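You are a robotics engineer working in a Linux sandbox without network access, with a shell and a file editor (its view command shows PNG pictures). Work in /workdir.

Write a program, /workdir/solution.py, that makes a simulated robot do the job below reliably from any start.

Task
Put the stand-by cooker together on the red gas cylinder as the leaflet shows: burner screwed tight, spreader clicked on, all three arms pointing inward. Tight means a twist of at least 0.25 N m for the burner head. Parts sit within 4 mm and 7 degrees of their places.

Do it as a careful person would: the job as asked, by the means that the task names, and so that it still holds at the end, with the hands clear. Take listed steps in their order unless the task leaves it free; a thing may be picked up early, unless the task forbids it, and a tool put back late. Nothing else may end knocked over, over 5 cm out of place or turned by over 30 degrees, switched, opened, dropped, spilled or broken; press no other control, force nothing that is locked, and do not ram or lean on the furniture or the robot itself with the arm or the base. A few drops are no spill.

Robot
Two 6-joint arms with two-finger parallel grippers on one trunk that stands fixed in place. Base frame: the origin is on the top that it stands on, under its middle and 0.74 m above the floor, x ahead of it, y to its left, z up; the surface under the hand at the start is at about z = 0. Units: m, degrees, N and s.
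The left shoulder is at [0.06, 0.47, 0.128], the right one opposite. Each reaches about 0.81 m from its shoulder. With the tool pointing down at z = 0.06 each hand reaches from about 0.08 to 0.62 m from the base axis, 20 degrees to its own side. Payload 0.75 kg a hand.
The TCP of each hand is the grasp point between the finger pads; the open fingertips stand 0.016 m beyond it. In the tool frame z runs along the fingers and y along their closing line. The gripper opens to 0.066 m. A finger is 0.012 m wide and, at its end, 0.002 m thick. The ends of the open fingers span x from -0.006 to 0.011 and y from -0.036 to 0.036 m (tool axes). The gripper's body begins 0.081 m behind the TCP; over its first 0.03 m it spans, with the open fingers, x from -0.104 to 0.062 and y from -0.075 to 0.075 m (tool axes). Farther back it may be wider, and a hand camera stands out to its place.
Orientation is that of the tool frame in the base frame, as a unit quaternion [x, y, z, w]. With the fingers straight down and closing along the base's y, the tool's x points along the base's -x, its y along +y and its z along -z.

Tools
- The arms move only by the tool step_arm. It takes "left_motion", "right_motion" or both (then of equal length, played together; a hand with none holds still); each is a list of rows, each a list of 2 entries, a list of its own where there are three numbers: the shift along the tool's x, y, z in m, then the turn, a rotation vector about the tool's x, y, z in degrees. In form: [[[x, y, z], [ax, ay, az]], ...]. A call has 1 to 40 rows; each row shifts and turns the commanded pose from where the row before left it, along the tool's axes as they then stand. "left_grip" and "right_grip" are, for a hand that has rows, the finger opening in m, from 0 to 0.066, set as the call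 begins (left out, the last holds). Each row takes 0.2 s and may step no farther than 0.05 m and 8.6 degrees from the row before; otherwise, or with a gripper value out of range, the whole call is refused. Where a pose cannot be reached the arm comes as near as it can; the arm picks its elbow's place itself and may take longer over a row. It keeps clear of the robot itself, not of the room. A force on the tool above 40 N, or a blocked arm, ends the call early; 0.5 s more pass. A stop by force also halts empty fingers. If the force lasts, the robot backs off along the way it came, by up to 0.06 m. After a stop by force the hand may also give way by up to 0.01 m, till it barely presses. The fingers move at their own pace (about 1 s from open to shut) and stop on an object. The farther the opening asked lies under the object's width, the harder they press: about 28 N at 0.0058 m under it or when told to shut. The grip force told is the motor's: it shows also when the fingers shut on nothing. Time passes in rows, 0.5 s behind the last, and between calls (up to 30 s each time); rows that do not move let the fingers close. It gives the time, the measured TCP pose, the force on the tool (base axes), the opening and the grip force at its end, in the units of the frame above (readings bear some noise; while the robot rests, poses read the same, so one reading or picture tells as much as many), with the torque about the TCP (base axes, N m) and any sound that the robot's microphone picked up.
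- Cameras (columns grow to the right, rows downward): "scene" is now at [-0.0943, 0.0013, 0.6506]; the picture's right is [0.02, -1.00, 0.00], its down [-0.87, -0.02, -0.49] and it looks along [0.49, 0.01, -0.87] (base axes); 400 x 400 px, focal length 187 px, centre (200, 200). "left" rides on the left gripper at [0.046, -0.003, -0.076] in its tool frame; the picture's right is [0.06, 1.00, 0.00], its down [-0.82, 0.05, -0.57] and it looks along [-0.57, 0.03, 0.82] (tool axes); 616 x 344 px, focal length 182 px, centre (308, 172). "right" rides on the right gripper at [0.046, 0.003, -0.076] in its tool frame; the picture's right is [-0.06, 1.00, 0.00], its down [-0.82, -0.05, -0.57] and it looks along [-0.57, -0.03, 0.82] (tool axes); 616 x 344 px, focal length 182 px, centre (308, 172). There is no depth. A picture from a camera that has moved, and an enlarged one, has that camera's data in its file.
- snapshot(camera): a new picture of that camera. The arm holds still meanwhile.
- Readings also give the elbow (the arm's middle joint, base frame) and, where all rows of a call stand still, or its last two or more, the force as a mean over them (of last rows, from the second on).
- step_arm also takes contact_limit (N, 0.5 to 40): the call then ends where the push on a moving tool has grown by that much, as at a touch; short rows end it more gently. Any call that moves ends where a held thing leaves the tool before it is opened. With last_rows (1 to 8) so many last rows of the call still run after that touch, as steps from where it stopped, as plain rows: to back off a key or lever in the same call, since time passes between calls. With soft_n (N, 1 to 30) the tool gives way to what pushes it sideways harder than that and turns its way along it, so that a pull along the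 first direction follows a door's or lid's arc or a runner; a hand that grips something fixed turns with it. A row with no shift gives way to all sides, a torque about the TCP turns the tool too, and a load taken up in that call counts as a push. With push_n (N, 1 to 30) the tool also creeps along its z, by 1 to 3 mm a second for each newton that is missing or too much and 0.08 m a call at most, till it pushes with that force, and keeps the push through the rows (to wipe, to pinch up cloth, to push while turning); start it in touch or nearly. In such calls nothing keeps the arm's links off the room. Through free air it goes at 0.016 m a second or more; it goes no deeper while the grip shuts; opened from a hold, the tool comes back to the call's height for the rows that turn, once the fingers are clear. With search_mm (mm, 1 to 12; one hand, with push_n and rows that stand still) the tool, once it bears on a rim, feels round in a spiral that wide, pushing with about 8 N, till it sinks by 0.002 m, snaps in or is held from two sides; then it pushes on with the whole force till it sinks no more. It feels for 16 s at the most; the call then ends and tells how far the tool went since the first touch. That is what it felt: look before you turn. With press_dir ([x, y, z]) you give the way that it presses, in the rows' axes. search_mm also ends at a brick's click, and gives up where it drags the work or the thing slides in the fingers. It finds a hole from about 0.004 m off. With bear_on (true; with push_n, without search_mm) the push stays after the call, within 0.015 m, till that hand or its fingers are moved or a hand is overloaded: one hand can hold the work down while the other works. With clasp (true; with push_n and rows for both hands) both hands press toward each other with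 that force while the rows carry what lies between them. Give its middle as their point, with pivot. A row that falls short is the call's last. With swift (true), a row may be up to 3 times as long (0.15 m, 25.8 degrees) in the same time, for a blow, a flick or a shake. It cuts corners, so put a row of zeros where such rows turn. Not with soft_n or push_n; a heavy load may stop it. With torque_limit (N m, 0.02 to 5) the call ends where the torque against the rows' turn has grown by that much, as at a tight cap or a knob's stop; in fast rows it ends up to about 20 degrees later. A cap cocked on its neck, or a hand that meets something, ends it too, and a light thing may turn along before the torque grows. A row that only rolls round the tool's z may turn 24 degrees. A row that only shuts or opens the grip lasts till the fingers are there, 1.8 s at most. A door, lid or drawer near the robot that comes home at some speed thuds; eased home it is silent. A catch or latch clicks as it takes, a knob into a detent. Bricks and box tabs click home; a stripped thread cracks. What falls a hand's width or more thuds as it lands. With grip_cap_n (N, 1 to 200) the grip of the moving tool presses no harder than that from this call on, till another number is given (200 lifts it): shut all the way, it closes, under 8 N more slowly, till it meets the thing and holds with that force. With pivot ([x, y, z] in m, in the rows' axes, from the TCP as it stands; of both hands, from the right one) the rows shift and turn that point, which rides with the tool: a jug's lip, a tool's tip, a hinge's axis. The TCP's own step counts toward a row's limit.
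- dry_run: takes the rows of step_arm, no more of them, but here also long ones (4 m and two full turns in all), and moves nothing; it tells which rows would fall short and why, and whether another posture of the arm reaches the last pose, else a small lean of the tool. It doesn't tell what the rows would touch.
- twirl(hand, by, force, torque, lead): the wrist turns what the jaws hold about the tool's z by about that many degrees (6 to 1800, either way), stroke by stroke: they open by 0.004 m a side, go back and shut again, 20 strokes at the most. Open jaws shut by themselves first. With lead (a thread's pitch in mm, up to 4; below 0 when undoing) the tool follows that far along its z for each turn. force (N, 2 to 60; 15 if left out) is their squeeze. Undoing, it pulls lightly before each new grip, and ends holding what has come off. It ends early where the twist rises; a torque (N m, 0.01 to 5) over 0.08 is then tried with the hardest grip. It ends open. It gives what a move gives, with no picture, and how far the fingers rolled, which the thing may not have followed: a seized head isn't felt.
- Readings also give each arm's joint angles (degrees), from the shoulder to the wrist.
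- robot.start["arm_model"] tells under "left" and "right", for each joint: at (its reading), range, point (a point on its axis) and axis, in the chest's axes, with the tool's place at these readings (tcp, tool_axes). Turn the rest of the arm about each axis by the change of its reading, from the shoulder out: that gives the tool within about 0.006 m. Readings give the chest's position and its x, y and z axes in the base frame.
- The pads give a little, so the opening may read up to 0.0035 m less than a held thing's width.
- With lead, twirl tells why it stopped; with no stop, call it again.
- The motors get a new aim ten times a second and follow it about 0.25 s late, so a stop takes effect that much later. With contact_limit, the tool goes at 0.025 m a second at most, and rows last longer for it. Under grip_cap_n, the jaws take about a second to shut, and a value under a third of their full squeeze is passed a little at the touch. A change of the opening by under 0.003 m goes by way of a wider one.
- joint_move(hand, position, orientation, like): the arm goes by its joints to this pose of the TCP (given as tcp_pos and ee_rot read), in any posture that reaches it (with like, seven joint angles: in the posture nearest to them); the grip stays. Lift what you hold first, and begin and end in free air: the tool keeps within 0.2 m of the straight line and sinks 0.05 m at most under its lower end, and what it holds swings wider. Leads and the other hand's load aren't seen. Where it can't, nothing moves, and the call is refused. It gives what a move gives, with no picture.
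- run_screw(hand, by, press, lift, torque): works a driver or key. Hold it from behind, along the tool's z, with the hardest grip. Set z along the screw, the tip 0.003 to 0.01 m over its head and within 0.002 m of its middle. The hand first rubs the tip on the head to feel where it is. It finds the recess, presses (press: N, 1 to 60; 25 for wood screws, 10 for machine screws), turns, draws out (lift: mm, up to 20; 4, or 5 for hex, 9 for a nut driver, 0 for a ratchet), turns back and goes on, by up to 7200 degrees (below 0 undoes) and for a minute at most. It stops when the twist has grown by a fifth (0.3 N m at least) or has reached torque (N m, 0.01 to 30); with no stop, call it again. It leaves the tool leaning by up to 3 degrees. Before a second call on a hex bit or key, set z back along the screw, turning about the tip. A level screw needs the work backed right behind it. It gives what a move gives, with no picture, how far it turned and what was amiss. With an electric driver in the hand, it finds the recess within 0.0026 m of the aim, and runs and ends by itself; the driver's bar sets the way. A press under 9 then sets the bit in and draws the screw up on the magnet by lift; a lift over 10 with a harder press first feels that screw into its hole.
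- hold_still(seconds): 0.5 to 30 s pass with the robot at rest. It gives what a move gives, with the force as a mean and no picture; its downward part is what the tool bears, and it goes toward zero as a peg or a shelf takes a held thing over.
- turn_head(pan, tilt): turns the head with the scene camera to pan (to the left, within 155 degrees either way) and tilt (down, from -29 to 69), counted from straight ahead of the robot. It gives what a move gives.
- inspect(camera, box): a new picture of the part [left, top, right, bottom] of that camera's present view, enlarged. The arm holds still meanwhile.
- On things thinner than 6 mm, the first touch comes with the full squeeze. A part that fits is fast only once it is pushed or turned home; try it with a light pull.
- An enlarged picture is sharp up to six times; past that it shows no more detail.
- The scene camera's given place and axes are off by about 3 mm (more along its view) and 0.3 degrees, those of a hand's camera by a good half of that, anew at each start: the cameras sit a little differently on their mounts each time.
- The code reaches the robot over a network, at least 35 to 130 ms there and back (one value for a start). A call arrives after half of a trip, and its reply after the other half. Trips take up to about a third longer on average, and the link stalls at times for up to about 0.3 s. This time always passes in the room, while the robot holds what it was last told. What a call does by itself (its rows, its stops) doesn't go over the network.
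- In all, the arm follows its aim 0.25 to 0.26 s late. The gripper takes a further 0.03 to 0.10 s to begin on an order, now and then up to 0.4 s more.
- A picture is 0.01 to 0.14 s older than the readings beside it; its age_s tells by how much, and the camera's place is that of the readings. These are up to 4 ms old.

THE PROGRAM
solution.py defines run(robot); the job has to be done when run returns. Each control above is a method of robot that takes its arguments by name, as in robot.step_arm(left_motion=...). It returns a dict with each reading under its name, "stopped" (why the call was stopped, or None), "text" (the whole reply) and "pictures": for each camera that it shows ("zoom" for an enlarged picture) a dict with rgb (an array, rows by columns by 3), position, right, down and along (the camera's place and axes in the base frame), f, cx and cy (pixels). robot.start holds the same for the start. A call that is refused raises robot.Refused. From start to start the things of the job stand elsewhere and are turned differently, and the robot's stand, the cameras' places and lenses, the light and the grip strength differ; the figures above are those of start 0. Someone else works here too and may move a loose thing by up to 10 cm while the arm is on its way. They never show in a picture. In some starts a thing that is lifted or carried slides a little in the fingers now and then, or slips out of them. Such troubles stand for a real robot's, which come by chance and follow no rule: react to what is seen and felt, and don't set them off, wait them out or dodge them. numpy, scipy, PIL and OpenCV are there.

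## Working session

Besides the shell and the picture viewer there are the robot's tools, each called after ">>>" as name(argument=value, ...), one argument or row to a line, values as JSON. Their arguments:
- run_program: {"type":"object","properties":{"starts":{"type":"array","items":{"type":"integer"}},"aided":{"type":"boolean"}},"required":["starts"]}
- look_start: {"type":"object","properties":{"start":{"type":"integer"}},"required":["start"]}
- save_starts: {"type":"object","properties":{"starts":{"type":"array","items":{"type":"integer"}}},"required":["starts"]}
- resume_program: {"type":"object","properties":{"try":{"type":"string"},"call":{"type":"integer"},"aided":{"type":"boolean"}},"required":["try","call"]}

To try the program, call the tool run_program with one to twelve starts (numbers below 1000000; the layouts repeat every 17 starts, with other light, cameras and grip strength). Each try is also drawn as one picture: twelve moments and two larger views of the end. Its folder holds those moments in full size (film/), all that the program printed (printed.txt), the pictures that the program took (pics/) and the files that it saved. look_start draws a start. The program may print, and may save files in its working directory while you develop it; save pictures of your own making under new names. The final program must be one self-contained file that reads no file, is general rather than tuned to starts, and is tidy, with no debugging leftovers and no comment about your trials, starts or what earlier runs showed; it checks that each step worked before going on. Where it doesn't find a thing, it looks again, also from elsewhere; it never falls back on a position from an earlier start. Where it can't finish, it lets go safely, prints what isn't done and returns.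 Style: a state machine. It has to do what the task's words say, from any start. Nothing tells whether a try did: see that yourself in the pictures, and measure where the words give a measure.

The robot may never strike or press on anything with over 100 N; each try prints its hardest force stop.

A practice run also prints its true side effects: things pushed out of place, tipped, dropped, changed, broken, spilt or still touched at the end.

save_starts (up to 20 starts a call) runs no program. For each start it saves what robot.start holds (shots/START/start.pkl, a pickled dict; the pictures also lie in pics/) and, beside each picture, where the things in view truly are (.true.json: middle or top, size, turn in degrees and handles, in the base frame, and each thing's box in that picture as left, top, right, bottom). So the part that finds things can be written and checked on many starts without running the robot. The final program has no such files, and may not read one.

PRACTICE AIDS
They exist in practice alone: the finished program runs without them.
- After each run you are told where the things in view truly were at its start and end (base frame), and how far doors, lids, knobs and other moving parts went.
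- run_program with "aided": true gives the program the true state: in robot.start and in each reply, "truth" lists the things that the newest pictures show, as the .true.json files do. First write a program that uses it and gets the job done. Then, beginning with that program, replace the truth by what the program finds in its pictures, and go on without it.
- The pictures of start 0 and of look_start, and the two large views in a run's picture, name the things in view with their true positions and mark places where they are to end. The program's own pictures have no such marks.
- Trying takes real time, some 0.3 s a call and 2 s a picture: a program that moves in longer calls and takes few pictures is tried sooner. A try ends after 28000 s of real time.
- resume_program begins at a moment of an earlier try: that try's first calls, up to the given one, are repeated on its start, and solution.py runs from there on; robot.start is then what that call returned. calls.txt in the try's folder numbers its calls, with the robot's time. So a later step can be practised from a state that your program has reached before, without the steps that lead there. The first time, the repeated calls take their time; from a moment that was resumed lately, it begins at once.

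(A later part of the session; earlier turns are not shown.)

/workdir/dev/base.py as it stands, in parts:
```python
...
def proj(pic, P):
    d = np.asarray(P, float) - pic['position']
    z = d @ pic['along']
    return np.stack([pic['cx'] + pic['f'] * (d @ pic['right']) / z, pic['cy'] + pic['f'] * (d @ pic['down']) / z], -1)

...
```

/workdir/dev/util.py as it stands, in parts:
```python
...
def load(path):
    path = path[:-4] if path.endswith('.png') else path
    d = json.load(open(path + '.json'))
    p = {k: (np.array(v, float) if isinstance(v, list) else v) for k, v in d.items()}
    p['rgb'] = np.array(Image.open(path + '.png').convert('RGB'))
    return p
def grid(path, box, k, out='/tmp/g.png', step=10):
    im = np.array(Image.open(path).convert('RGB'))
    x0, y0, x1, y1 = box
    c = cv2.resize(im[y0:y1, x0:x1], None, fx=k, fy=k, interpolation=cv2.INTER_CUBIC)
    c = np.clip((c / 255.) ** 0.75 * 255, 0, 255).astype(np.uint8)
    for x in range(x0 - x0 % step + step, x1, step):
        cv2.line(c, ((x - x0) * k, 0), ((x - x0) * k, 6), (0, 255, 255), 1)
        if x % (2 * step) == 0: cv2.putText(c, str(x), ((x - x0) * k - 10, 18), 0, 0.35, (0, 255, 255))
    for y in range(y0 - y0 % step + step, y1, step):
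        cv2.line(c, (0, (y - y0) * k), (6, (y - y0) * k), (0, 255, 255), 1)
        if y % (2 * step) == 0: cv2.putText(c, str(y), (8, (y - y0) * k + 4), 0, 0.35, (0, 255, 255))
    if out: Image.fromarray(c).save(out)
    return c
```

```bash
cd /workdir; cat > dev/p1_geom.py <<'EOF'
"""Puts the stand-by gas cooker together: wind shield, burner head, flame spreader, three arms.

The program is a state machine (see Job).  Parts and hands are located by fitting the outlines of
their shapes to the edges in the pictures of the three cameras.  Lengths are in metres.
"""
import itertools

import cv2
import numpy as np
from scipy.spatial.transform import Rotation

MM = 0.001
DEG = np.pi / 180
UP = np.array([0.0, 0.0, 1.0])


# ---------------------------------------------------------------------------- poses

def pose(p=(0, 0, 0), rotvec=(0, 0, 0)):
    T = np.eye(4)
    T[:3, :3] = cv2.Rodrigues(np.array(rotvec, float))[0]
    T[:3, 3] = p
    return T


def shift(x=0.0, y=0.0, z=0.0):
    return pose((x, y, z))


def turn(axis, degrees):
    return pose(rotvec=np.eye(3)['xyz'.index(axis)] * degrees * DEG)


def inv(T):
    U = np.eye(4)
    U[:3, :3] = T[:3, :3].T
    U[:3, 3] = -T[:3, :3].T @ T[:3, 3]
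    return U


def apply(T, points):
    return np.asarray(points) @ T[:3, :3].T + T[:3, 3]


def rotvec(T):
    return Rotation.from_matrix(T[:3, :3]).as_rotvec()


def unit(v):
    return v / (np.linalg.norm(v, axis=-1, keepdims=True) + 1e-12)


def dot(a, b):
    return (a * b).sum(-1)


def angle(a, b):
    return np.arccos(np.clip(dot(unit(a), unit(b)), -1, 1)) / DEG


def heading(v):
    return np.arctan2(v[1], v[0]) / DEG


def wrap(degrees, period=360):
    return (degrees + period / 2) % period - period / 2


def aligning(a, b):
    """The least rotation that takes direction a to direction b."""
    axis = np.cross(a, b)
    if np.linalg.norm(axis) < 1e-9:
        axis = np.cross(a, [0.6, 0.8, 0.1])
    return pose(rotvec=unit(axis) * angle(a, b) * DEG)


def about(point, T):
    """The rotation T, made about a point."""
    return pose(point) @ T @ pose(-np.asarray(point))


def gap(A, B):
    """Distance and angle (degrees) between two poses."""
    return np.linalg.norm(A[:3, 3] - B[:3, 3]), np.linalg.norm(rotvec(inv(A) @ B)) / DEG


def between(A, B, share):
    T = A @ pose(rotvec=rotvec(inv(A) @ B) * share)
    T[:3, 3] = A[:3, 3] + share * (B[:3, 3] - A[:3, 3])
    return T


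EOF
cat > dev/p2_shape.py <<'EOF'
# ---------------------------------------------------------------------------- shapes

# The way in which the colour changes on stepping from the background onto a part.
ANY, RED, DARK, BRASS, GREY = (0, 0, 0), (0.8, -0.5, -0.3), (-0.6, -0.6, -0.6), (0.3, 0.4, -0.85), (-0.85, -0.1, 0.5)


class Shape:
    """A solid, kept as triangles (what it hides), sharp edges and turned faces (its outline)."""

    def __init__(self):
        self.triangles = np.zeros((0, 3, 3))
        self.edges = np.zeros((0, 17))  # point, tangent, two face normals, tone, convex, weight
        self.turned = []

    def _add_edges(self, T, points, tangents, n1, n2, tone, convex, weight):
        R, rows = T[:3, :3].T, np.ones((len(points), 1))
        self.edges = np.vstack([self.edges, np.hstack([
            apply(T, points), rows * tangents @ R, rows * n1 @ R, rows * n2 @ R,
            rows * tone, rows * convex, rows * weight])])

    def _add_quads(self, T, a, b, c, d):
        quads = apply(T, np.stack([a, b, c, d], -2).reshape(-1, 4, 3))
        self.triangles = np.vstack([self.triangles, quads[:, [0, 1, 2]], quads[:, [0, 2, 3]]])

    def lathe(self, profile, tone, T=np.eye(4), step=1.5, weight=1.0, sides=24):
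        """Adds a turned solid.  The profile (radius, height in mm) has the solid on its left."""
        profile = np.array(profile, float) * MM
        along = unit(np.diff(profile, axis=0))
        normals = along[:, ::-1] * [1, -1]

        def swept(rz, phi):
            return np.stack([rz[0] * np.cos(phi), rz[0] * np.sin(phi), rz[1] + 0 * phi], -1)

        rings = np.array([swept(p, np.linspace(0, 2 * np.pi, sides + 1)) for p in profile])
        self._add_quads(T, rings[:-1, :-1], rings[:-1, 1:], rings[1:, 1:], rings[1:, :-1])
        first, last = normals.copy(), normals.copy()
        for i in range(1, len(profile) - 1):
            if angle(normals[i - 1], normals[i]) < 25:
                last[i - 1] = first[i] = unit(normals[i - 1] + normals[i])
                continue
            phi = np.linspace(0, 2 * np.pi, max(20, int(2 * np.pi * profile[i, 0] / (step * MM))), endpoint=False)
            self._add_edges(T, swept(profile[i], phi), swept((1, 0), phi + np.pi / 2), swept(normals[i - 1], phi),
                            swept(normals[i], phi), tone, along[i] @ normals[i - 1] < 0, weight)
        samples = []
        for i in range(len(along)):
            count = max(1, round(np.linalg.norm(profile[i + 1] - profile[i]) / (step * MM)))
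            s = (np.arange(count)[:, None] + 0.5) / count
            samples.append(np.hstack([profile[i] * (1 - s) + profile[i + 1] * s, first[i] * (1 - s) + last[i] * s]))
        self.turned.append((T, np.vstack(samples), tone, weight))
        return self

    def prism(self, polygon, z0, z1, tone, T=np.eye(4), step=1.5, weight=1.0, caps=(0, 1), lid=None):
        """Adds a polygon (mm; solid on its left, seen whole from its first corner) drawn out along z.

        caps tells which ends have edges; a lid (a second polygon) makes the far end a ring."""
        low, high = (np.c_[polygon, np.full(len(polygon), z)] * MM for z in (z0, z1))
        low2, high2 = np.roll(low, -1, 0), np.roll(high, -1, 0)
        self._add_quads(T, low, low2, high2, high)
        if lid is None:
            for ring, ring2 in ((low, low2), (high, high2)):
                self._add_quads(T, ring, ring2, 0 * ring + ring[0], 0 * ring + ring[0])
        elif len(lid):
            inner = np.c_[lid, np.full(len(lid), z1)] * MM
            self._add_quads(T, high, high2, np.roll(inner, -1, 0), inner)
        along = unit(low2 - low)
        normals = np.cross(along, UP)

        def line(a, b, n1, n2, convex):
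            count = max(1, round(np.linalg.norm(b - a) / (step * MM)))
            s = (np.arange(count)[:, None] + 1) / (count + 1)
            self._add_edges(T, a + s * (b - a), unit(b - a), n1, n2, tone, convex, weight)

        for i in range(len(polygon)):
            if angle(normals[i - 1], normals[i]) > 25:
                line(low[i], high[i], normals[i - 1], normals[i], along[i] @ normals[i - 1] < 0)
            if 0 in caps:
                line(low[i], low2[i], normals[i], -UP, True)
            if 1 in caps:
                line(high[i], high2[i], normals[i], UP, True)
        return self

    def outline(self, eye):
        """The edges that face an eye: points, normals of their sight planes, tones and weights."""
        points, tangents, n1, n2, tones = (self.edges[:, k:k + 3] for k in range(0, 15, 3))
        convex, sight = self.edges[:, 15] > 0, unit(eye - points)
        front1, front2 = dot(n1, sight) > 0, dot(n2, sight) > 0
        planes = unit(np.cross(tangents, sight))
        planes *= np.where(dot(planes, n1 + n2) < 0, -1, 1)[:, None]
        rim = front1 != front2
        rows = [np.hstack([points, planes, tones * rim[:, None], self.edges[:, 16:] * np.where(rim, 1, 0.6)[:, None]])
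                [np.where(convex, front1 | front2, front1 & front2)]]
        for T, samples, tone, weight in self.turned:
            x, y, z = apply(inv(T), eye)
            r, h, nr, nz = samples.T
            cos = (nr * r + nz * (h - z)) / (np.maximum(nr, 1e-9) * np.hypot(x, y) + 1e-12)
            r, h, nr, nz, cos = np.vstack([samples.T, cos])[:, (np.abs(cos) < 1) & (nr > 0.01)]
            for side in (-1, 1):
                phi = np.arctan2(y, x) + side * np.arccos(cos)
                c, s, ones = np.cos(phi), np.sin(phi), np.ones((len(phi), 1))
                rows.append(np.hstack([apply(T, np.c_[r * c, r * s, h]), unit(np.c_[nr * c, nr * s, nz]) @ T[:3, :3].T,
                                       ones * tone, ones * weight]))
        rows = np.vstack(rows)
        return rows[rows[:, 9] > 0]


def rectangle(a, b):
    return [(-a, -b), (a, -b), (a, b), (-a, b)]


def hidden(points, triangles, margin=2 * MM):
    """Which points lie behind a triangle; both are in the frame of a camera."""
    triangles = triangles[triangles[:, :, 2].min(1) > 0.005]
    flat = (triangles[:, :, :2] / triangles[:, :, 2:]).astype(np.float32)
    spots = (points[:, :2] / points[:, 2:]).astype(np.float32)
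    low, high = flat.min(1), flat.max(1)
    i, j = np.nonzero((spots[:, :1] >= low[:, 0]) & (spots[:, :1] <= high[:, 0])
                      & (spots[:, 1:] >= low[:, 1]) & (spots[:, 1:] <= high[:, 1]))
    arms = flat[j] - spots[i, None]
    areas = arms[:, [1, 2, 0], 0] * arms[:, [2, 0, 1], 1] - arms[:, [1, 2, 0], 1] * arms[:, [2, 0, 1], 0]
    total = areas.sum(1, keepdims=True)
    shares = areas / np.where(np.abs(total) < 1e-12, np.nan, total)
    covers = (shares > -1e-4).all(1) & (dot(shares, 1 / triangles[j, :, 2]) * (points[i, 2] - margin) > 1)
    result = np.zeros(len(points), bool)
    result[i[covers]] = True
    return result


EOF
cat > dev/p4_fit.py <<'EOF'
# ---------------------------------------------------------------------------- fitting shapes to pictures

class Body:
    """Something with an uncertain pose T in the frame of its parent; doubt is in mm and degrees."""

    def __init__(self, shape, T, doubt=None, parent=None):
        self.shape, self.parent = shape, parent
        self.expect(T, doubt)

    def expect(self, T, doubt=None):
        self.T, self.prior = T.copy(), T.copy()
        self.doubt = None
        if doubt is not None:
            shifts, turns = (np.maximum(np.ones(3) * d, 1e-3) for d in doubt)
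            self.doubt = np.r_[shifts * MM, turns * DEG]
        return self

    @property
    def world(self):
        return self.T if self.parent is None else self.parent.world @ self.T

    @property
    def chain(self):
        return [self] + ([] if self.parent is None else self.parent.chain)

    @property
    def surprise(self):
        """The pose's departure from the expected one, in standard deviations."""
        D = inv(self.prior) @ self.T
        return np.r_[D[:3, 3], rotvec(D)] / self.doubt


def camera_pose(picture):
    T = pose(picture['position'])
    T[:3, :3] = Rotation.from_matrix(np.stack([picture[k] for k in ('right', 'down', 'along')], 1)).as_matrix()
    return T


def sample(image, pixels):
    """The image's values at pixel positions of any shape."""
    flat = (pixels.reshape(-1, 2) - 0.5).astype(np.float32)
    padded = np.vstack([flat, np.zeros((-len(flat) % 256, 2), np.float32)]).reshape(-1, 256, 2)
    values = cv2.remap(image, padded, None, cv2.INTER_LINEAR, borderMode=cv2.BORDER_CONSTANT)
    return values.reshape(len(padded) * 256, -1)[:len(flat)].reshape(pixels.shape[:-1] + (-1,))


class View:
    """A picture, and the body that carried its camera."""

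    def __init__(self, picture, carrier, mount):
        self.rgb, self.f = picture['rgb'], picture['f']
        self.centre = np.array([picture['cx'], picture['cy']])
        self.size = np.array(self.rgb.shape[1::-1])
        self.carrier, self.mount = carrier, mount
        self._slopes = {}

    @property
    def camera(self):
        return self.carrier.world @ self.mount

    def pixels(self, local):
        return self.centre + self.f * local[..., :2] / np.maximum(local[..., 2:], 1e-3)

    def project(self, points):
        return self.pixels(apply(inv(self.camera), points))

    def holds(self, pixels, border=3):
        return ((pixels > border) & (pixels < self.size - border)).all(-1)

    def on_plane(self, pixels, height):
        """Where the sight lines through pixels meet a level plane."""
        C = self.camera
        rays = np.concatenate([(pixels - self.centre) / self.f, np.ones_like(pixels[..., :1])], -1) @ C[:3, :3].T
        return C[:3, 3] + rays * (height - C[2, 3]) / np.minimum(rays[..., 2:], -1e-3)

    def contrast(self, pixels, normals, tones, blur=1.0):
        """How clear an edge with these normals is at these pixels: (0 to 1, steepness)."""
        if blur not in self._slopes:
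            smooth = cv2.GaussianBlur(self.rgb.astype(np.float32), (0, 0), blur)
            self._slopes[blur] = (cv2.Sobel(smooth, -1, 1, 0, scale=blur / 8), cv2.Sobel(smooth, -1, 0, 1, scale=blur / 8),
                                  cv2.GaussianBlur(smooth.mean(2), (0, 0), 2 * blur))
        gx, gy, light = (sample(image, pixels) for image in self._slopes[blur])
        nx, ny = normals[..., :1].astype(np.float32), normals[..., 1:].astype(np.float32)
        across = gx * nx + gy * ny
        steep = np.sqrt(dot(across, across))
        along = gx * ny - gy * nx
        clear = np.maximum(steep - 1.5 * np.sqrt(dot(along, along)) - 0.4, 0) / (light[..., 0] + 30)
        agrees = np.clip(1 - 2 * dot(across, tones.astype(np.float32)) / (steep + 1e-6), 0.3, 1)
        return agrees * clear / (clear + 0.03), steep

    def outline(self, body, others=()):
        """The rows of a body's outline that this camera sees, with other bodies in the way."""
        to_camera = inv(self.camera)
        rows = body.shape.outline(apply(inv(body.world), self.camera[:3, 3]))
        local = apply(to_camera @ body.world, rows[:, :3])
        seen = (local[:, 2] > 0.01) & self.holds(self.pixels(local), -40)
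        for other in {body, *others}:
            if other.shape is not None and seen.any():
                seen[seen] = ~hidden(local[seen], apply(to_camera @ other.world, other.shape.triangles))
        return rows[seen]

    def marks(self, T, rows):
        """Pixels, pixel normals and depths of outline rows when their body is at T."""
        T = inv(self.camera) @ T
        local = apply(T, rows[:, :3])
        return self.pixels(local), unit((rows[:, 3:6] @ T[:3, :3].T)[:, :2]), local[:, 2]

    def edges_near(self, pixels, normals, tones, reach):
        """Up to four edges across each mark: their offsets along its normal and their clearness."""
        stride = max(1.0, reach / 12)
        offsets = np.arange(-np.ceil(reach / stride) - 1, np.ceil(reach / stride) + 2) * stride
        clear, steep = self.contrast(pixels[:, None] + offsets[:, None] * normals[:, None], normals[:, None],
                                     tones[:, None], 1.0 if stride < 1.6 else 2.0)
        before, here, after = steep[:, :-2], steep[:, 1:-1], steep[:, 2:]
        clear = clear[:, 1:-1] * (here > before) * (here >= after) * self.holds(pixels)[:, None]
        peaks = offsets[1:-1] + stride * np.clip((after - before) / (2 * (2 * here - before - after) + 1e-6), -1, 1)
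        best = np.argsort(-clear * np.exp(-(peaks / reach) ** 2), axis=1)[:, :4]
        return np.take_along_axis(peaks, best, 1), np.take_along_axis(clear, best, 1)

    def match(self, body, others=(), slack=0.5 * MM):
        """The share of a body's visible outline that lies on edges, and how many marks are visible."""
        rows = self.outline(body, others)
        pixels, normals, depth = self.marks(body.world, rows)
        weights = rows[:, 9] * self.holds(pixels)
        if weights.sum() < 5:
            return 0.0, 0
        width = np.hypot(0.9, slack * self.f / depth)[:, None]
        offsets, clear = self.edges_near(pixels, normals, rows[:, 6:9], max(3.0, 2 * width.max()))
        return (np.minimum(2 * clear, 1) * np.exp(-0.5 * (offsets / width) ** 2)).max(1) @ weights / weights.sum(), weights.sum()


def fit(sightings, others=(), spreads=(4, 2, 1, 0.5)):
    """Moves the uncertain bodies and camera carriers till outlines lie on edges.

    sightings are (view, body) pairs; spreads tell, round by round, how far off (mm) an edge may be."""
    free = list(dict.fromkeys(b for view, body in sightings for b in body.chain + view.carrier.chain if b.doubt is not None))
    others = [*others, *(body for _, body in sightings)]
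    for spread in spreads:
        found = []
        for view, body in sightings:
            rows = view.outline(body, others)
            if len(rows) < 5:
                continue
            pixels, normals, depth = view.marks(body.world, rows)
            scale = MM * view.f / depth
            width = np.hypot(0.8, spread * scale)
            offsets, clear = view.edges_near(pixels, normals, rows[:, 6:9], max(3.0, 2.5 * np.median(width)))
            found.append((view, body, rows, normals, dot(pixels, normals)[:, None] + offsets, clear, width, np.hypot(1.0, 0.3 * scale)))
        for _ in range(4):
            doubts = np.concatenate([b.doubt for b in free])
            H, g = np.diag(doubts ** -2.0), -np.concatenate([b.surprise for b in free]) / doubts
            for view, body, rows, normals, targets, clear, width, noise in found:
                C, points = view.camera, apply(body.world, rows[:, :3])
                local = apply(inv(C), points)
                misses = targets - dot(view.pixels(local), normals)[:, None]
                votes = clear * np.exp(-0.5 * (misses / width[:, None]) ** 2)
                votes /= votes.sum(1, keepdims=True) + 0.2
                slope = np.c_[normals, -dot(normals, local[:, :2]) / local[:, 2]] * view.f / local[:, 2:] @ C[:3, :3].T
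                J = np.zeros((len(rows), len(g)))
                for k, b in enumerate(free):
                    sign = (b in body.chain) - (b in view.carrier.chain)
                    if sign:
                        W = b.world
                        J[:, 6 * k:6 * k + 6] = sign * np.c_[slope @ W[:3, :3], np.cross(points - W[:3, 3], slope) @ W[:3, :3]]
                weights = rows[:, 9] / (noise * np.maximum(noise, width))
                H += J.T @ (J * (weights * votes.sum(1))[:, None])
                g += J.T @ (weights * dot(votes, misses))
            step = np.linalg.solve(H, g).reshape(-1, 6)
            for b, d in zip(free, step):
                b.T = b.T @ pose(d[:3], d[3:])


EOF
cat > dev/p3_parts.py <<'EOF'
D = dict(R=88.5, zs=158, rs=75, so_a=8, so_b=7, si_a=5.5, si_b=4.5, zv=158, rv=13, dome0=85, domeh=42, domee=2.5, foot=78, footh=12, low0=40, lowh=30,
         knob0=46, knob1=58, knobr=13, knobz=143,
         sh_r=56, sh_h=33, sh_t=2, sh_z1=20, sh_rf=28, sh_tf=2, sh_hole=6,
         hd_r=25.3, hd_top=57, hd_k0=37, hd_c0=24, hd_s=9, hd_pin=4, hd_h=63,
         sp_r=21.5, sp_r2=20.5, sp_h=12, sp_lip=3,
         ar_a=5, ar_b=4, ar_h=115, ar_l=42, ar_t=7, ar_t2=10, ar_g=7, ar_g2=17)

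def make_cylinder(D=D):
    s = Shape()
    t = np.linspace(0, np.pi / 2, 9)
    e = 2 / D['domee']
    dome = np.c_[D['R'] * np.cos(t) ** e, D['dome0'] + D['domeh'] * np.sin(t) ** e]
    low = np.c_[D['R'] * np.cos(t) ** e, D['low0'] - D['lowh'] * np.sin(t) ** e][:6][::-1]
    s.lathe([*low, *dome], RED, step=2.5, weight=0.5, sides=32)
    s.lathe([(D['rv'], 126), (D['rv'], D['zv']), (0, D['zv'])], ANY, sides=12)
    s.lathe([(4.9, D['zv']), (4.9, 178), (0, 178)], ANY, sides=8)
    for k in range(3):
        T = turn('z', 120 * k) @ shift(D['rs'] * MM)
        s.prism(rectangle(D['so_a'], D['so_b']), 116, D['zs'], RED, T, caps=(1,), lid=rectangle(D['si_a'], D['si_b']))
        s.prism(rectangle(D['si_a'], D['si_b'])[::-1], D['zs'] - 1, D['zs'], ANY, T, caps=(1,), lid=(), weight=1.5)
    return s

def make_shield(D=D):
    r, h, t = D['sh_r'], D['sh_h'], D['sh_t']
    return Shape().lathe([(D['sh_hole'], 0), (D['sh_rf'] + 0.5, 0), (r, D['sh_z1'] - 1), (r, h), (r - t, h), (r - t, D['sh_z1']), (D['sh_rf'], D['sh_tf']), (D['sh_hole'], D['sh_tf']), (D['sh_hole'], 0)], GREY, step=2.5, sides=32)

def make_head(D=D):
    s = Shape().lathe([(0, 0), (D['hd_s'], 0), (D['hd_s'], D['hd_c0']), (D['hd_r'], D['hd_k0']), (D['hd_r'], D['hd_top']), (D['hd_pin'], D['hd_top']), (D['hd_pin'], D['hd_h']), (0, D['hd_h'])], GREY)
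    return s

def make_spreader(D=D):
    s = Shape().lathe([(0, 0), (D['sp_r2'], 0), (D['sp_r2'], D['sp_h'] - D['sp_lip'])], BRASS, weight=0.5)
    return s.lathe([(0, D['sp_h'] - D['sp_lip']), (D['sp_r'], D['sp_h'] - D['sp_lip']), (D['sp_r'], D['sp_h']), (0, D['sp_h'])], BRASS)

def make_arm(D=D):
    a, h = D['ar_a'], D['ar_h']
    poly = [(a, h - D['ar_g2']), (a + D['ar_g'], h - D['ar_t2']), (D['ar_l'], h - D['ar_t']), (D['ar_l'], h), (-a, h), (-a, 0), (a, 0)]
    return Shape().prism(poly, -D['ar_b'], D['ar_b'], DARK, turn('x', 90))

EOF
cat >> dev/util.py <<'EOF'
def draw(view, bodies, others=(), k=2, crop=True, pad=25, size=None):
    im = view.rgb
    pts = []
    for i, b in enumerate(bodies):
        rows = view.outline(b, list(others) + list(bodies))
        pts.append(view.marks(b.world, rows)[0])
    allp = np.vstack(pts); allp = allp[view.holds(allp, 0)]
    x0, y0, x1, y1 = 0, 0, im.shape[1], im.shape[0]
    if crop and len(allp):
        x0, y0 = np.maximum(allp.min(0) - pad, 0).astype(int); x1, y1 = np.minimum(allp.max(0) + pad, view.size).astype(int)
    if size: k = min(size[0] / (x1 - x0), size[1] / (y1 - y0))
    c = cv2.resize(im[y0:y1, x0:x1], (int((x1 - x0) * k), int((y1 - y0) * k)), interpolation=cv2.INTER_CUBIC)
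    c = np.clip((c / 255.) ** 0.8 * 255, 0, 255).astype(np.uint8)
    for i, P in enumerate(pts):
        for p in P:
            q = (p - [x0, y0]) * k - 0.5
            if np.abs(q).max() < 1e4: cv2.circle(c, (int(q[0] * 16), int(q[1] * 16)), 14, [(0, 255, 0), (0, 255, 255), (255, 0, 255), (255, 255, 0)][i % 4], -1, cv2.LINE_AA, 4)
    return c
def sheet(ims, out='/tmp/g.png', width=1600):
    rows = [[]]
    for im in ims:
        if rows[-1] and sum(i.shape[1] + 4 for i in rows[-1]) + im.shape[1] > width: rows.append([])
        rows[-1].append(im)
    H = sum(max(i.shape[0] for i in r) + 4 for r in rows); Wd = max(sum(i.shape[1] + 4 for i in r) for r in rows)
    W = np.zeros((H, Wd, 3), np.uint8); y = 0
    for r in rows:
        x = 0
        for im in r: W[y:y + im.shape[0], x:x + im.shape[1]] = im; x += im.shape[1] + 4
        y += max(i.shape[0] for i in r) + 4
    Image.fromarray(W).save(out)
def label(im, s):
    im = np.ascontiguousarray(im)
    cv2.putText(im, s, (3, 13), 0, 0.42, (0, 0, 0), 3); cv2.putText(im, s, (3, 13), 0, 0.42, (255, 255, 0), 1); return im
EOF
cat > /tmp/t1.py <<'EOF'
import sys; sys.path.insert(0,'dev')
from util import *
for f in ['p1_geom','p2_shape','p3_parts','p4_fit']: exec(open(f'dev/{f}.py').read())
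def V(path, doubt):
    p=load(path); return View(p, Body(None,camera_pose(p),doubt), np.eye(4))
ims=[]
import time
def show(path,shape,T,doubt,spreads=(4,2,1,.5)):
    v=V(path,None); b=Body(shape,T,doubt); t=time.time()
    fit([(v,b)],spreads=spreads); print(path,(inv(b.prior)@b.T)[:3,3]*1000,v.match(b),time.time()-t)
    ims.append(draw(v,[b],size=(520,520)))
P=lambda x,y,z,yaw:shift(x,y,z)@turn('z',yaw)
show('runs/003_start0/pics/013_zoom',make_cylinder(),P(.315,.045,0,4),((5,5,0),(0,0,2)))
show('runs/004_start1/pics/006_zoom',make_cylinder(),P(.351,.148,0,268),((5,5,0),(0,0,2)))
show('runs/003_start0/pics/014_zoom',make_shield(),P(.12,.14,0,0),((5,5,0),0))
show('runs/004_start12/pics/008_zoom',make_head(),P(.413,-.122,0,0),((5,5,0),0))
show('runs/004_start3/pics/009_zoom',make_spreader(),P(.388,.166,0.008,0),((5,5,0),0))
show('runs/004_start1/pics/010_zoom',make_arm(),P(.202,-.07,0.015,56)@shift(-.0185),((5,5,1),2))
sheet(ims)
EOF
python3 /tmp/t1.py
```

```text
runs/003_start0/pics/013_zoom [ 3.4135 -0.3033  0.    ] (np.float64(0.5873851510899181), np.float64(595.8)) 0.05034899711608887
runs/004_start1/pics/006_zoom [ 0.0261 -0.3869 -0.    ] (np.float64(0.5522995626539892), np.float64(601.6999999999999)) 0.041220903396606445
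runs/003_start0/pics/014_zoom [-0.2626  1.248   0.    ] (np.float64(0.6882346110006181), np.float64(390.5999999999999)) 0.026107072830200195
runs/004_start12/pics/008_zoom [-1.0526  3.5838  0.    ] (np.float64(0.6235714159656697), np.float64(220.6)) 0.01767706871032715
runs/004_start3/pics/009_zoom [1.0837 6.784  0.    ] (np.float64(0.784057802714356), np.float64(141.89999999999998)) 0.015688180923461914
runs/004_start1/pics/010_zoom [-2.2327  4.3584  0.9521] (np.float64(0.5890021405461304), np.float64(289.79999999999995)) 0.015908479690551758
```

View /tmp/g.png

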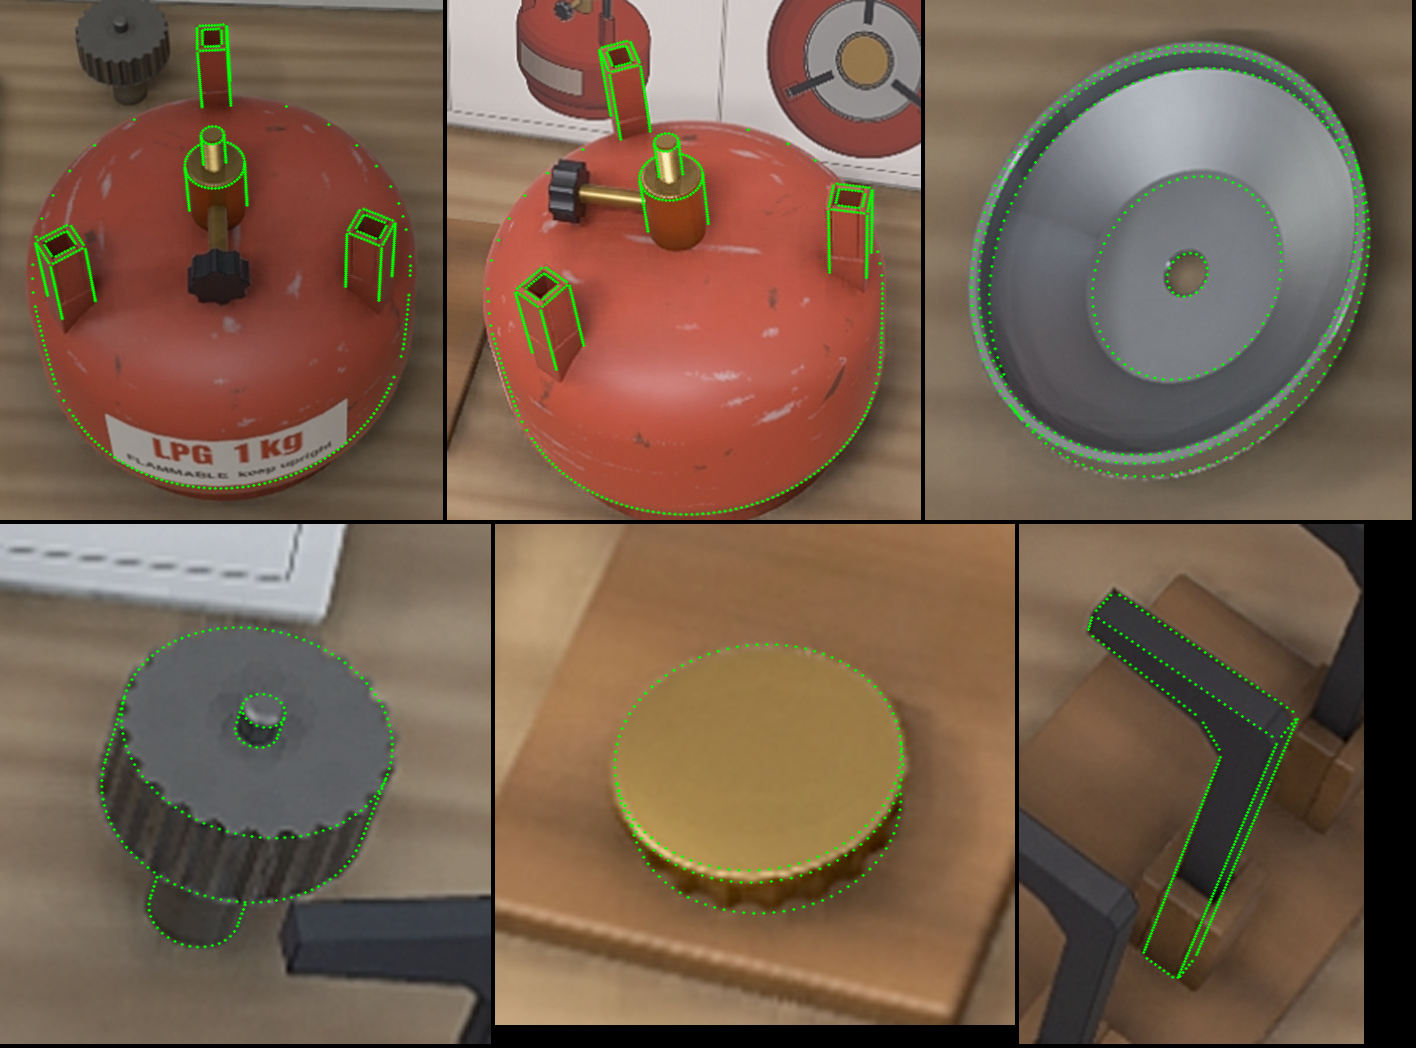

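```bash
cd /workdir; python3 - <<'EOF'
import re
s=open('dev/p2_shape.py').read()
s=s.replace("""            count = max(1, round(np.linalg.norm(profile[i + 1] - profile[i]) / (step * MM)))
            s = (np.arange(count)[:, None] + 0.5) / count
            samples""","""            count = max(1, round(np.linalg.norm(profile[i + 1] - profile[i]) / (0.05 * step * MM)))
            s = (np.arange(count)[:, None] + 0.5) / count
            samples""")
s=s.replace("self.turned.append((T, np.vstack(samples), tone, weight))","self.turned.append((T, np.vstack(samples), tone, weight, step * MM))")
s=s.replace("for T, samples, tone, weight in self.turned:","for T, samples, tone, weight, step in self.turned:")
s=s.replace("""            for side in (-1, 1):
                phi = np.arctan2(y, x) + side * np.arccos(cos)
""","""            half = np.arccos(cos)
            strides = np.sqrt(np.diff(r) ** 2 + np.diff(h) ** 2 + (np.diff(half) * r[1:]) ** 2)
            spaced = np.nonzero(np.diff(np.round(np.cumsum(np.minimum(strides / step, 1)))))[0]
            r, h, nr, nz, half = (values[spaced] for values in (r, h, nr, nz, half))
            for side in (-1, 1):
                phi = np.arctan2(y, x) + side * half
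""")
open('dev/p2_shape.py','w').write(s)
EOF
cat > dev/p5_kin.py <<'EOF'
# ---------------------------------------------------------------------------- arm kinematics

def turns(axis, degrees):
    """Rotation matrices about one axis for an array of angles."""
    c, s = np.cos(np.asarray(degrees) * DEG), np.sin(np.asarray(degrees) * DEG)
    k = 'xyz'.index(axis)
    i, j = (k + 1) % 3, (k + 2) % 3
    R = np.zeros(c.shape + (3, 3))
    R[..., k, k], R[..., i, i], R[..., j, j], R[..., j, i], R[..., i, j] = 1, c, c, s, -s
    return R


def downward(yaw=0.0, lean=0.0):
    """Fingers down, the camera's back toward the heading yaw; a lean swings the fingertips that way."""
    return turn('z', yaw) @ turn('y', 180 - lean)


class Linkage:
    """One arm's six joints (degrees): waist, shoulder, elbow, forearm roll, wrist pitch, wrist roll."""

    def __init__(self, model, chest):
        points = np.array(model['point'])
        self.limits = np.array(model['range'])[[0, 1, 3, 4, 5, 6]]
        self.shoulder = points[1] + chest
        self.side = np.sign(model['axis'][0][2])
        upper = points[3] - points[1]
        self.upper, self.fore = np.linalg.norm(upper), np.linalg.norm(points[5] - points[3])
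        self.tool = np.linalg.norm(model['tcp'] - points[5])
        self.crook = angle(upper, UP) * np.sign(model['at'][1] + 11) - model['at'][1]

    def links(self, q):
        """Elbow, wrist and tool pose for joint angles (or for rows of them)."""
        q = np.moveaxis(np.asarray(q, float), -1, 0)
        waist = turns('z', self.side * q[0])
        elbow = self.shoulder + (waist @ turns('y', q[1] + self.crook))[..., 2] * self.upper
        forearm = waist @ turns('y', q[1] + q[2] - 90)
        wrist = elbow + forearm[..., 0] * self.fore
        T = np.zeros(q[0].shape + (4, 4))
        T[..., :3, :3] = forearm @ turns('x', self.side * q[3]) @ turns('y', q[4]) @ turns('x', self.side * q[5]) @ turns('y', 90)
        T[..., :3, 3], T[..., 3, 3] = wrist + T[..., :3, 2] * self.tool, 1
        return elbow, wrist, T

    def forward(self, q):
        return self.links(q)[2]

    def inverse(self, T):
        """Joint angles (elbow up, wrist bent down) for tool poses; out of reach, the elbow gets under its limit."""
        d = T[..., :3, 3] - T[..., :3, 2] * self.tool - self.shoulder
        out, far = np.hypot(d[..., 0], d[..., 1]), np.linalg.norm(d, axis=-1)
        cos = (far ** 2 - self.upper ** 2 - self.fore ** 2) / (2 * self.upper * self.fore)
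        bend = np.arccos(np.clip(cos, -1, 1))
        waist = np.arctan2(d[..., 1], d[..., 0]) / DEG
        shoulder = (np.arctan2(out, d[..., 2]) - np.arctan2(self.fore * np.sin(bend), self.upper + self.fore * np.cos(bend))) / DEG - self.crook
        elbow = bend / DEG + self.crook
        W = np.swapaxes(turns('z', waist) @ turns('y', shoulder + elbow - 90), -1, -2) @ T[..., :3, :3] @ turns('y', -90)
        return np.stack([self.side * waist, shoulder, elbow - 1000 * np.maximum(cos - 1, 0),
                         self.side * np.arctan2(W[..., 1, 0], -W[..., 2, 0]) / DEG, np.arccos(np.clip(W[..., 0, 0], -1, 1)) / DEG,
                         self.side * np.arctan2(W[..., 0, 1], W[..., 0, 2]) / DEG], -1)


EOF
cat > dev/e4.py <<'EOF'
import pickle
np.set_printoptions(precision=4, suppress=True, linewidth=160)
def readpose(r, h):
    T = np.eye(4); T[:3, :3] = Rotation.from_quat(r[h + '_ee_rot']).as_matrix(); T[:3, 3] = r[h + '_tcp_pos']; return T
def joints(r, h): return np.array(r[h + '_joint angles'])[[0, 1, 3, 4, 5, 6]]
class H:
    def __init__(s, robot, h):
        s.robot, s.h = robot, h
        s.K = Linkage(robot.start['arm_model'][h], robot.start['chest position'])
        s.r = robot.start; s.aim = readpose(s.r, h)
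    def path(s, Ts, **kw):
        rows = []
        for T in Ts:
            D = inv(s.aim) @ T; rows.append([D[:3, 3].tolist(), (rotvec(D) / DEG).tolist()]); s.aim = T
        for i in range(0, len(rows), 40):
            s.r = s.robot.step_arm(**{s.h + '_motion': rows[i:i + 40]}, **kw)
        s.read = readpose(s.r, s.h)
        return s.r
    def joint(s, q):
        q0 = s.K.inverse(s.aim)
        n = 1
        while True:
            Ts = s.K.forward(np.linspace(q0, q, n + 1))
            g = np.array([gap(a, b) for a, b in zip(Ts, Ts[1:])]).max(0)
            if g[0] < 0.035 and g[1] < 8: break
            n += 1
        return s.path(Ts[1:])
def run(robot):
    rng = np.random.default_rng(1)
    Hs = {h: H(robot, h) for h in ('left', 'right')}
    cyl = [t for t in robot.start['truth'] if 'cylinder' in t['name']][0]
    c = np.array(cyl['centre']); c[2] = 0.14
    log = []
    park = np.array([5, -37, 102, 0, 114, 5.])
    for h in Hs:
        print(gap(Hs[h].K.forward(joints(robot.start, h)), Hs[h].aim), Hs[h].K.inverse(Hs[h].aim), Hs[h].K.crook)
        Hs[h].joint(park)
    robot.turn_head(pan=8, tilt=52)
    pic = robot.snapshot(camera='scene')['pictures']['scene']
    v = View(pic, Body(None, camera_pose(pic)), np.eye(4)); u = v.project(c)
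    z = robot.inspect(camera='scene', box=[int(u[0] - 36), int(u[1] - 36), int(u[0] + 36), int(u[1] + 36)])
    log.append(('scene', z))
    for h, A in Hs.items():
        k = 0
        while k < 14:
            T = pose(c + [rng.uniform(-.2, .1), rng.uniform(-.25, .25), rng.uniform(.1, .22)]) @ turn('z', rng.uniform(-180, 180)) @ turn('x', rng.normal() * 12) @ downward(0, rng.uniform(-30, 45))
            q = A.K.inverse(T)
            if (q < A.K.limits[:, 0] + 5).any() or (q > A.K.limits[:, 1] - 8).any() or q[2] < 25 or abs(q[3]) > 70 or abs(q[5]) > 130 or q[4] < 25: continue
            l = apply(inv(T), c) - [0.046, 0, -0.076]
            if angle(l, [-0.2, 0, 0.95]) > 14: continue
            if A.K.forward(np.linspace(A.K.inverse(A.aim), q, 20))[:, 2, 3].min() < 0.23: continue
            r = A.joint(q); k += 1
            print(h, q.round(1), (joints(r, h) - q).round(1), r['stopped'])
            p = robot.snapshot(camera=h)
            log.append((h, r, p, q))
        T = pose(c + [-0.02, -0.08 * A.K.side, 0.1]) @ downward(60 * A.K.side, 20)
        A.joint(A.K.inverse(T))
        for ax in range(3):
            o = []
            for d in [0.5, 1, 1.5, 2, 2.5, 3, 2.5, 2, 1.5, 1, .5, 0, -1, -2, 0]:
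                A.path([pose(np.eye(3)[ax] * d * MM) @ T]); o.append((A.read[:3, 3] - T[:3, 3]) * 1000)
            print(np.array(o).T.round(1))
        A.joint(park)
    pickle.dump((cyl, robot.start, log), open('log.pkl', 'wb'))
EOF
cat dev/p1_geom.py dev/p2_shape.py dev/p4_fit.py dev/p5_kin.py dev/e4.py > solution.py
```

```text
(no output)
```

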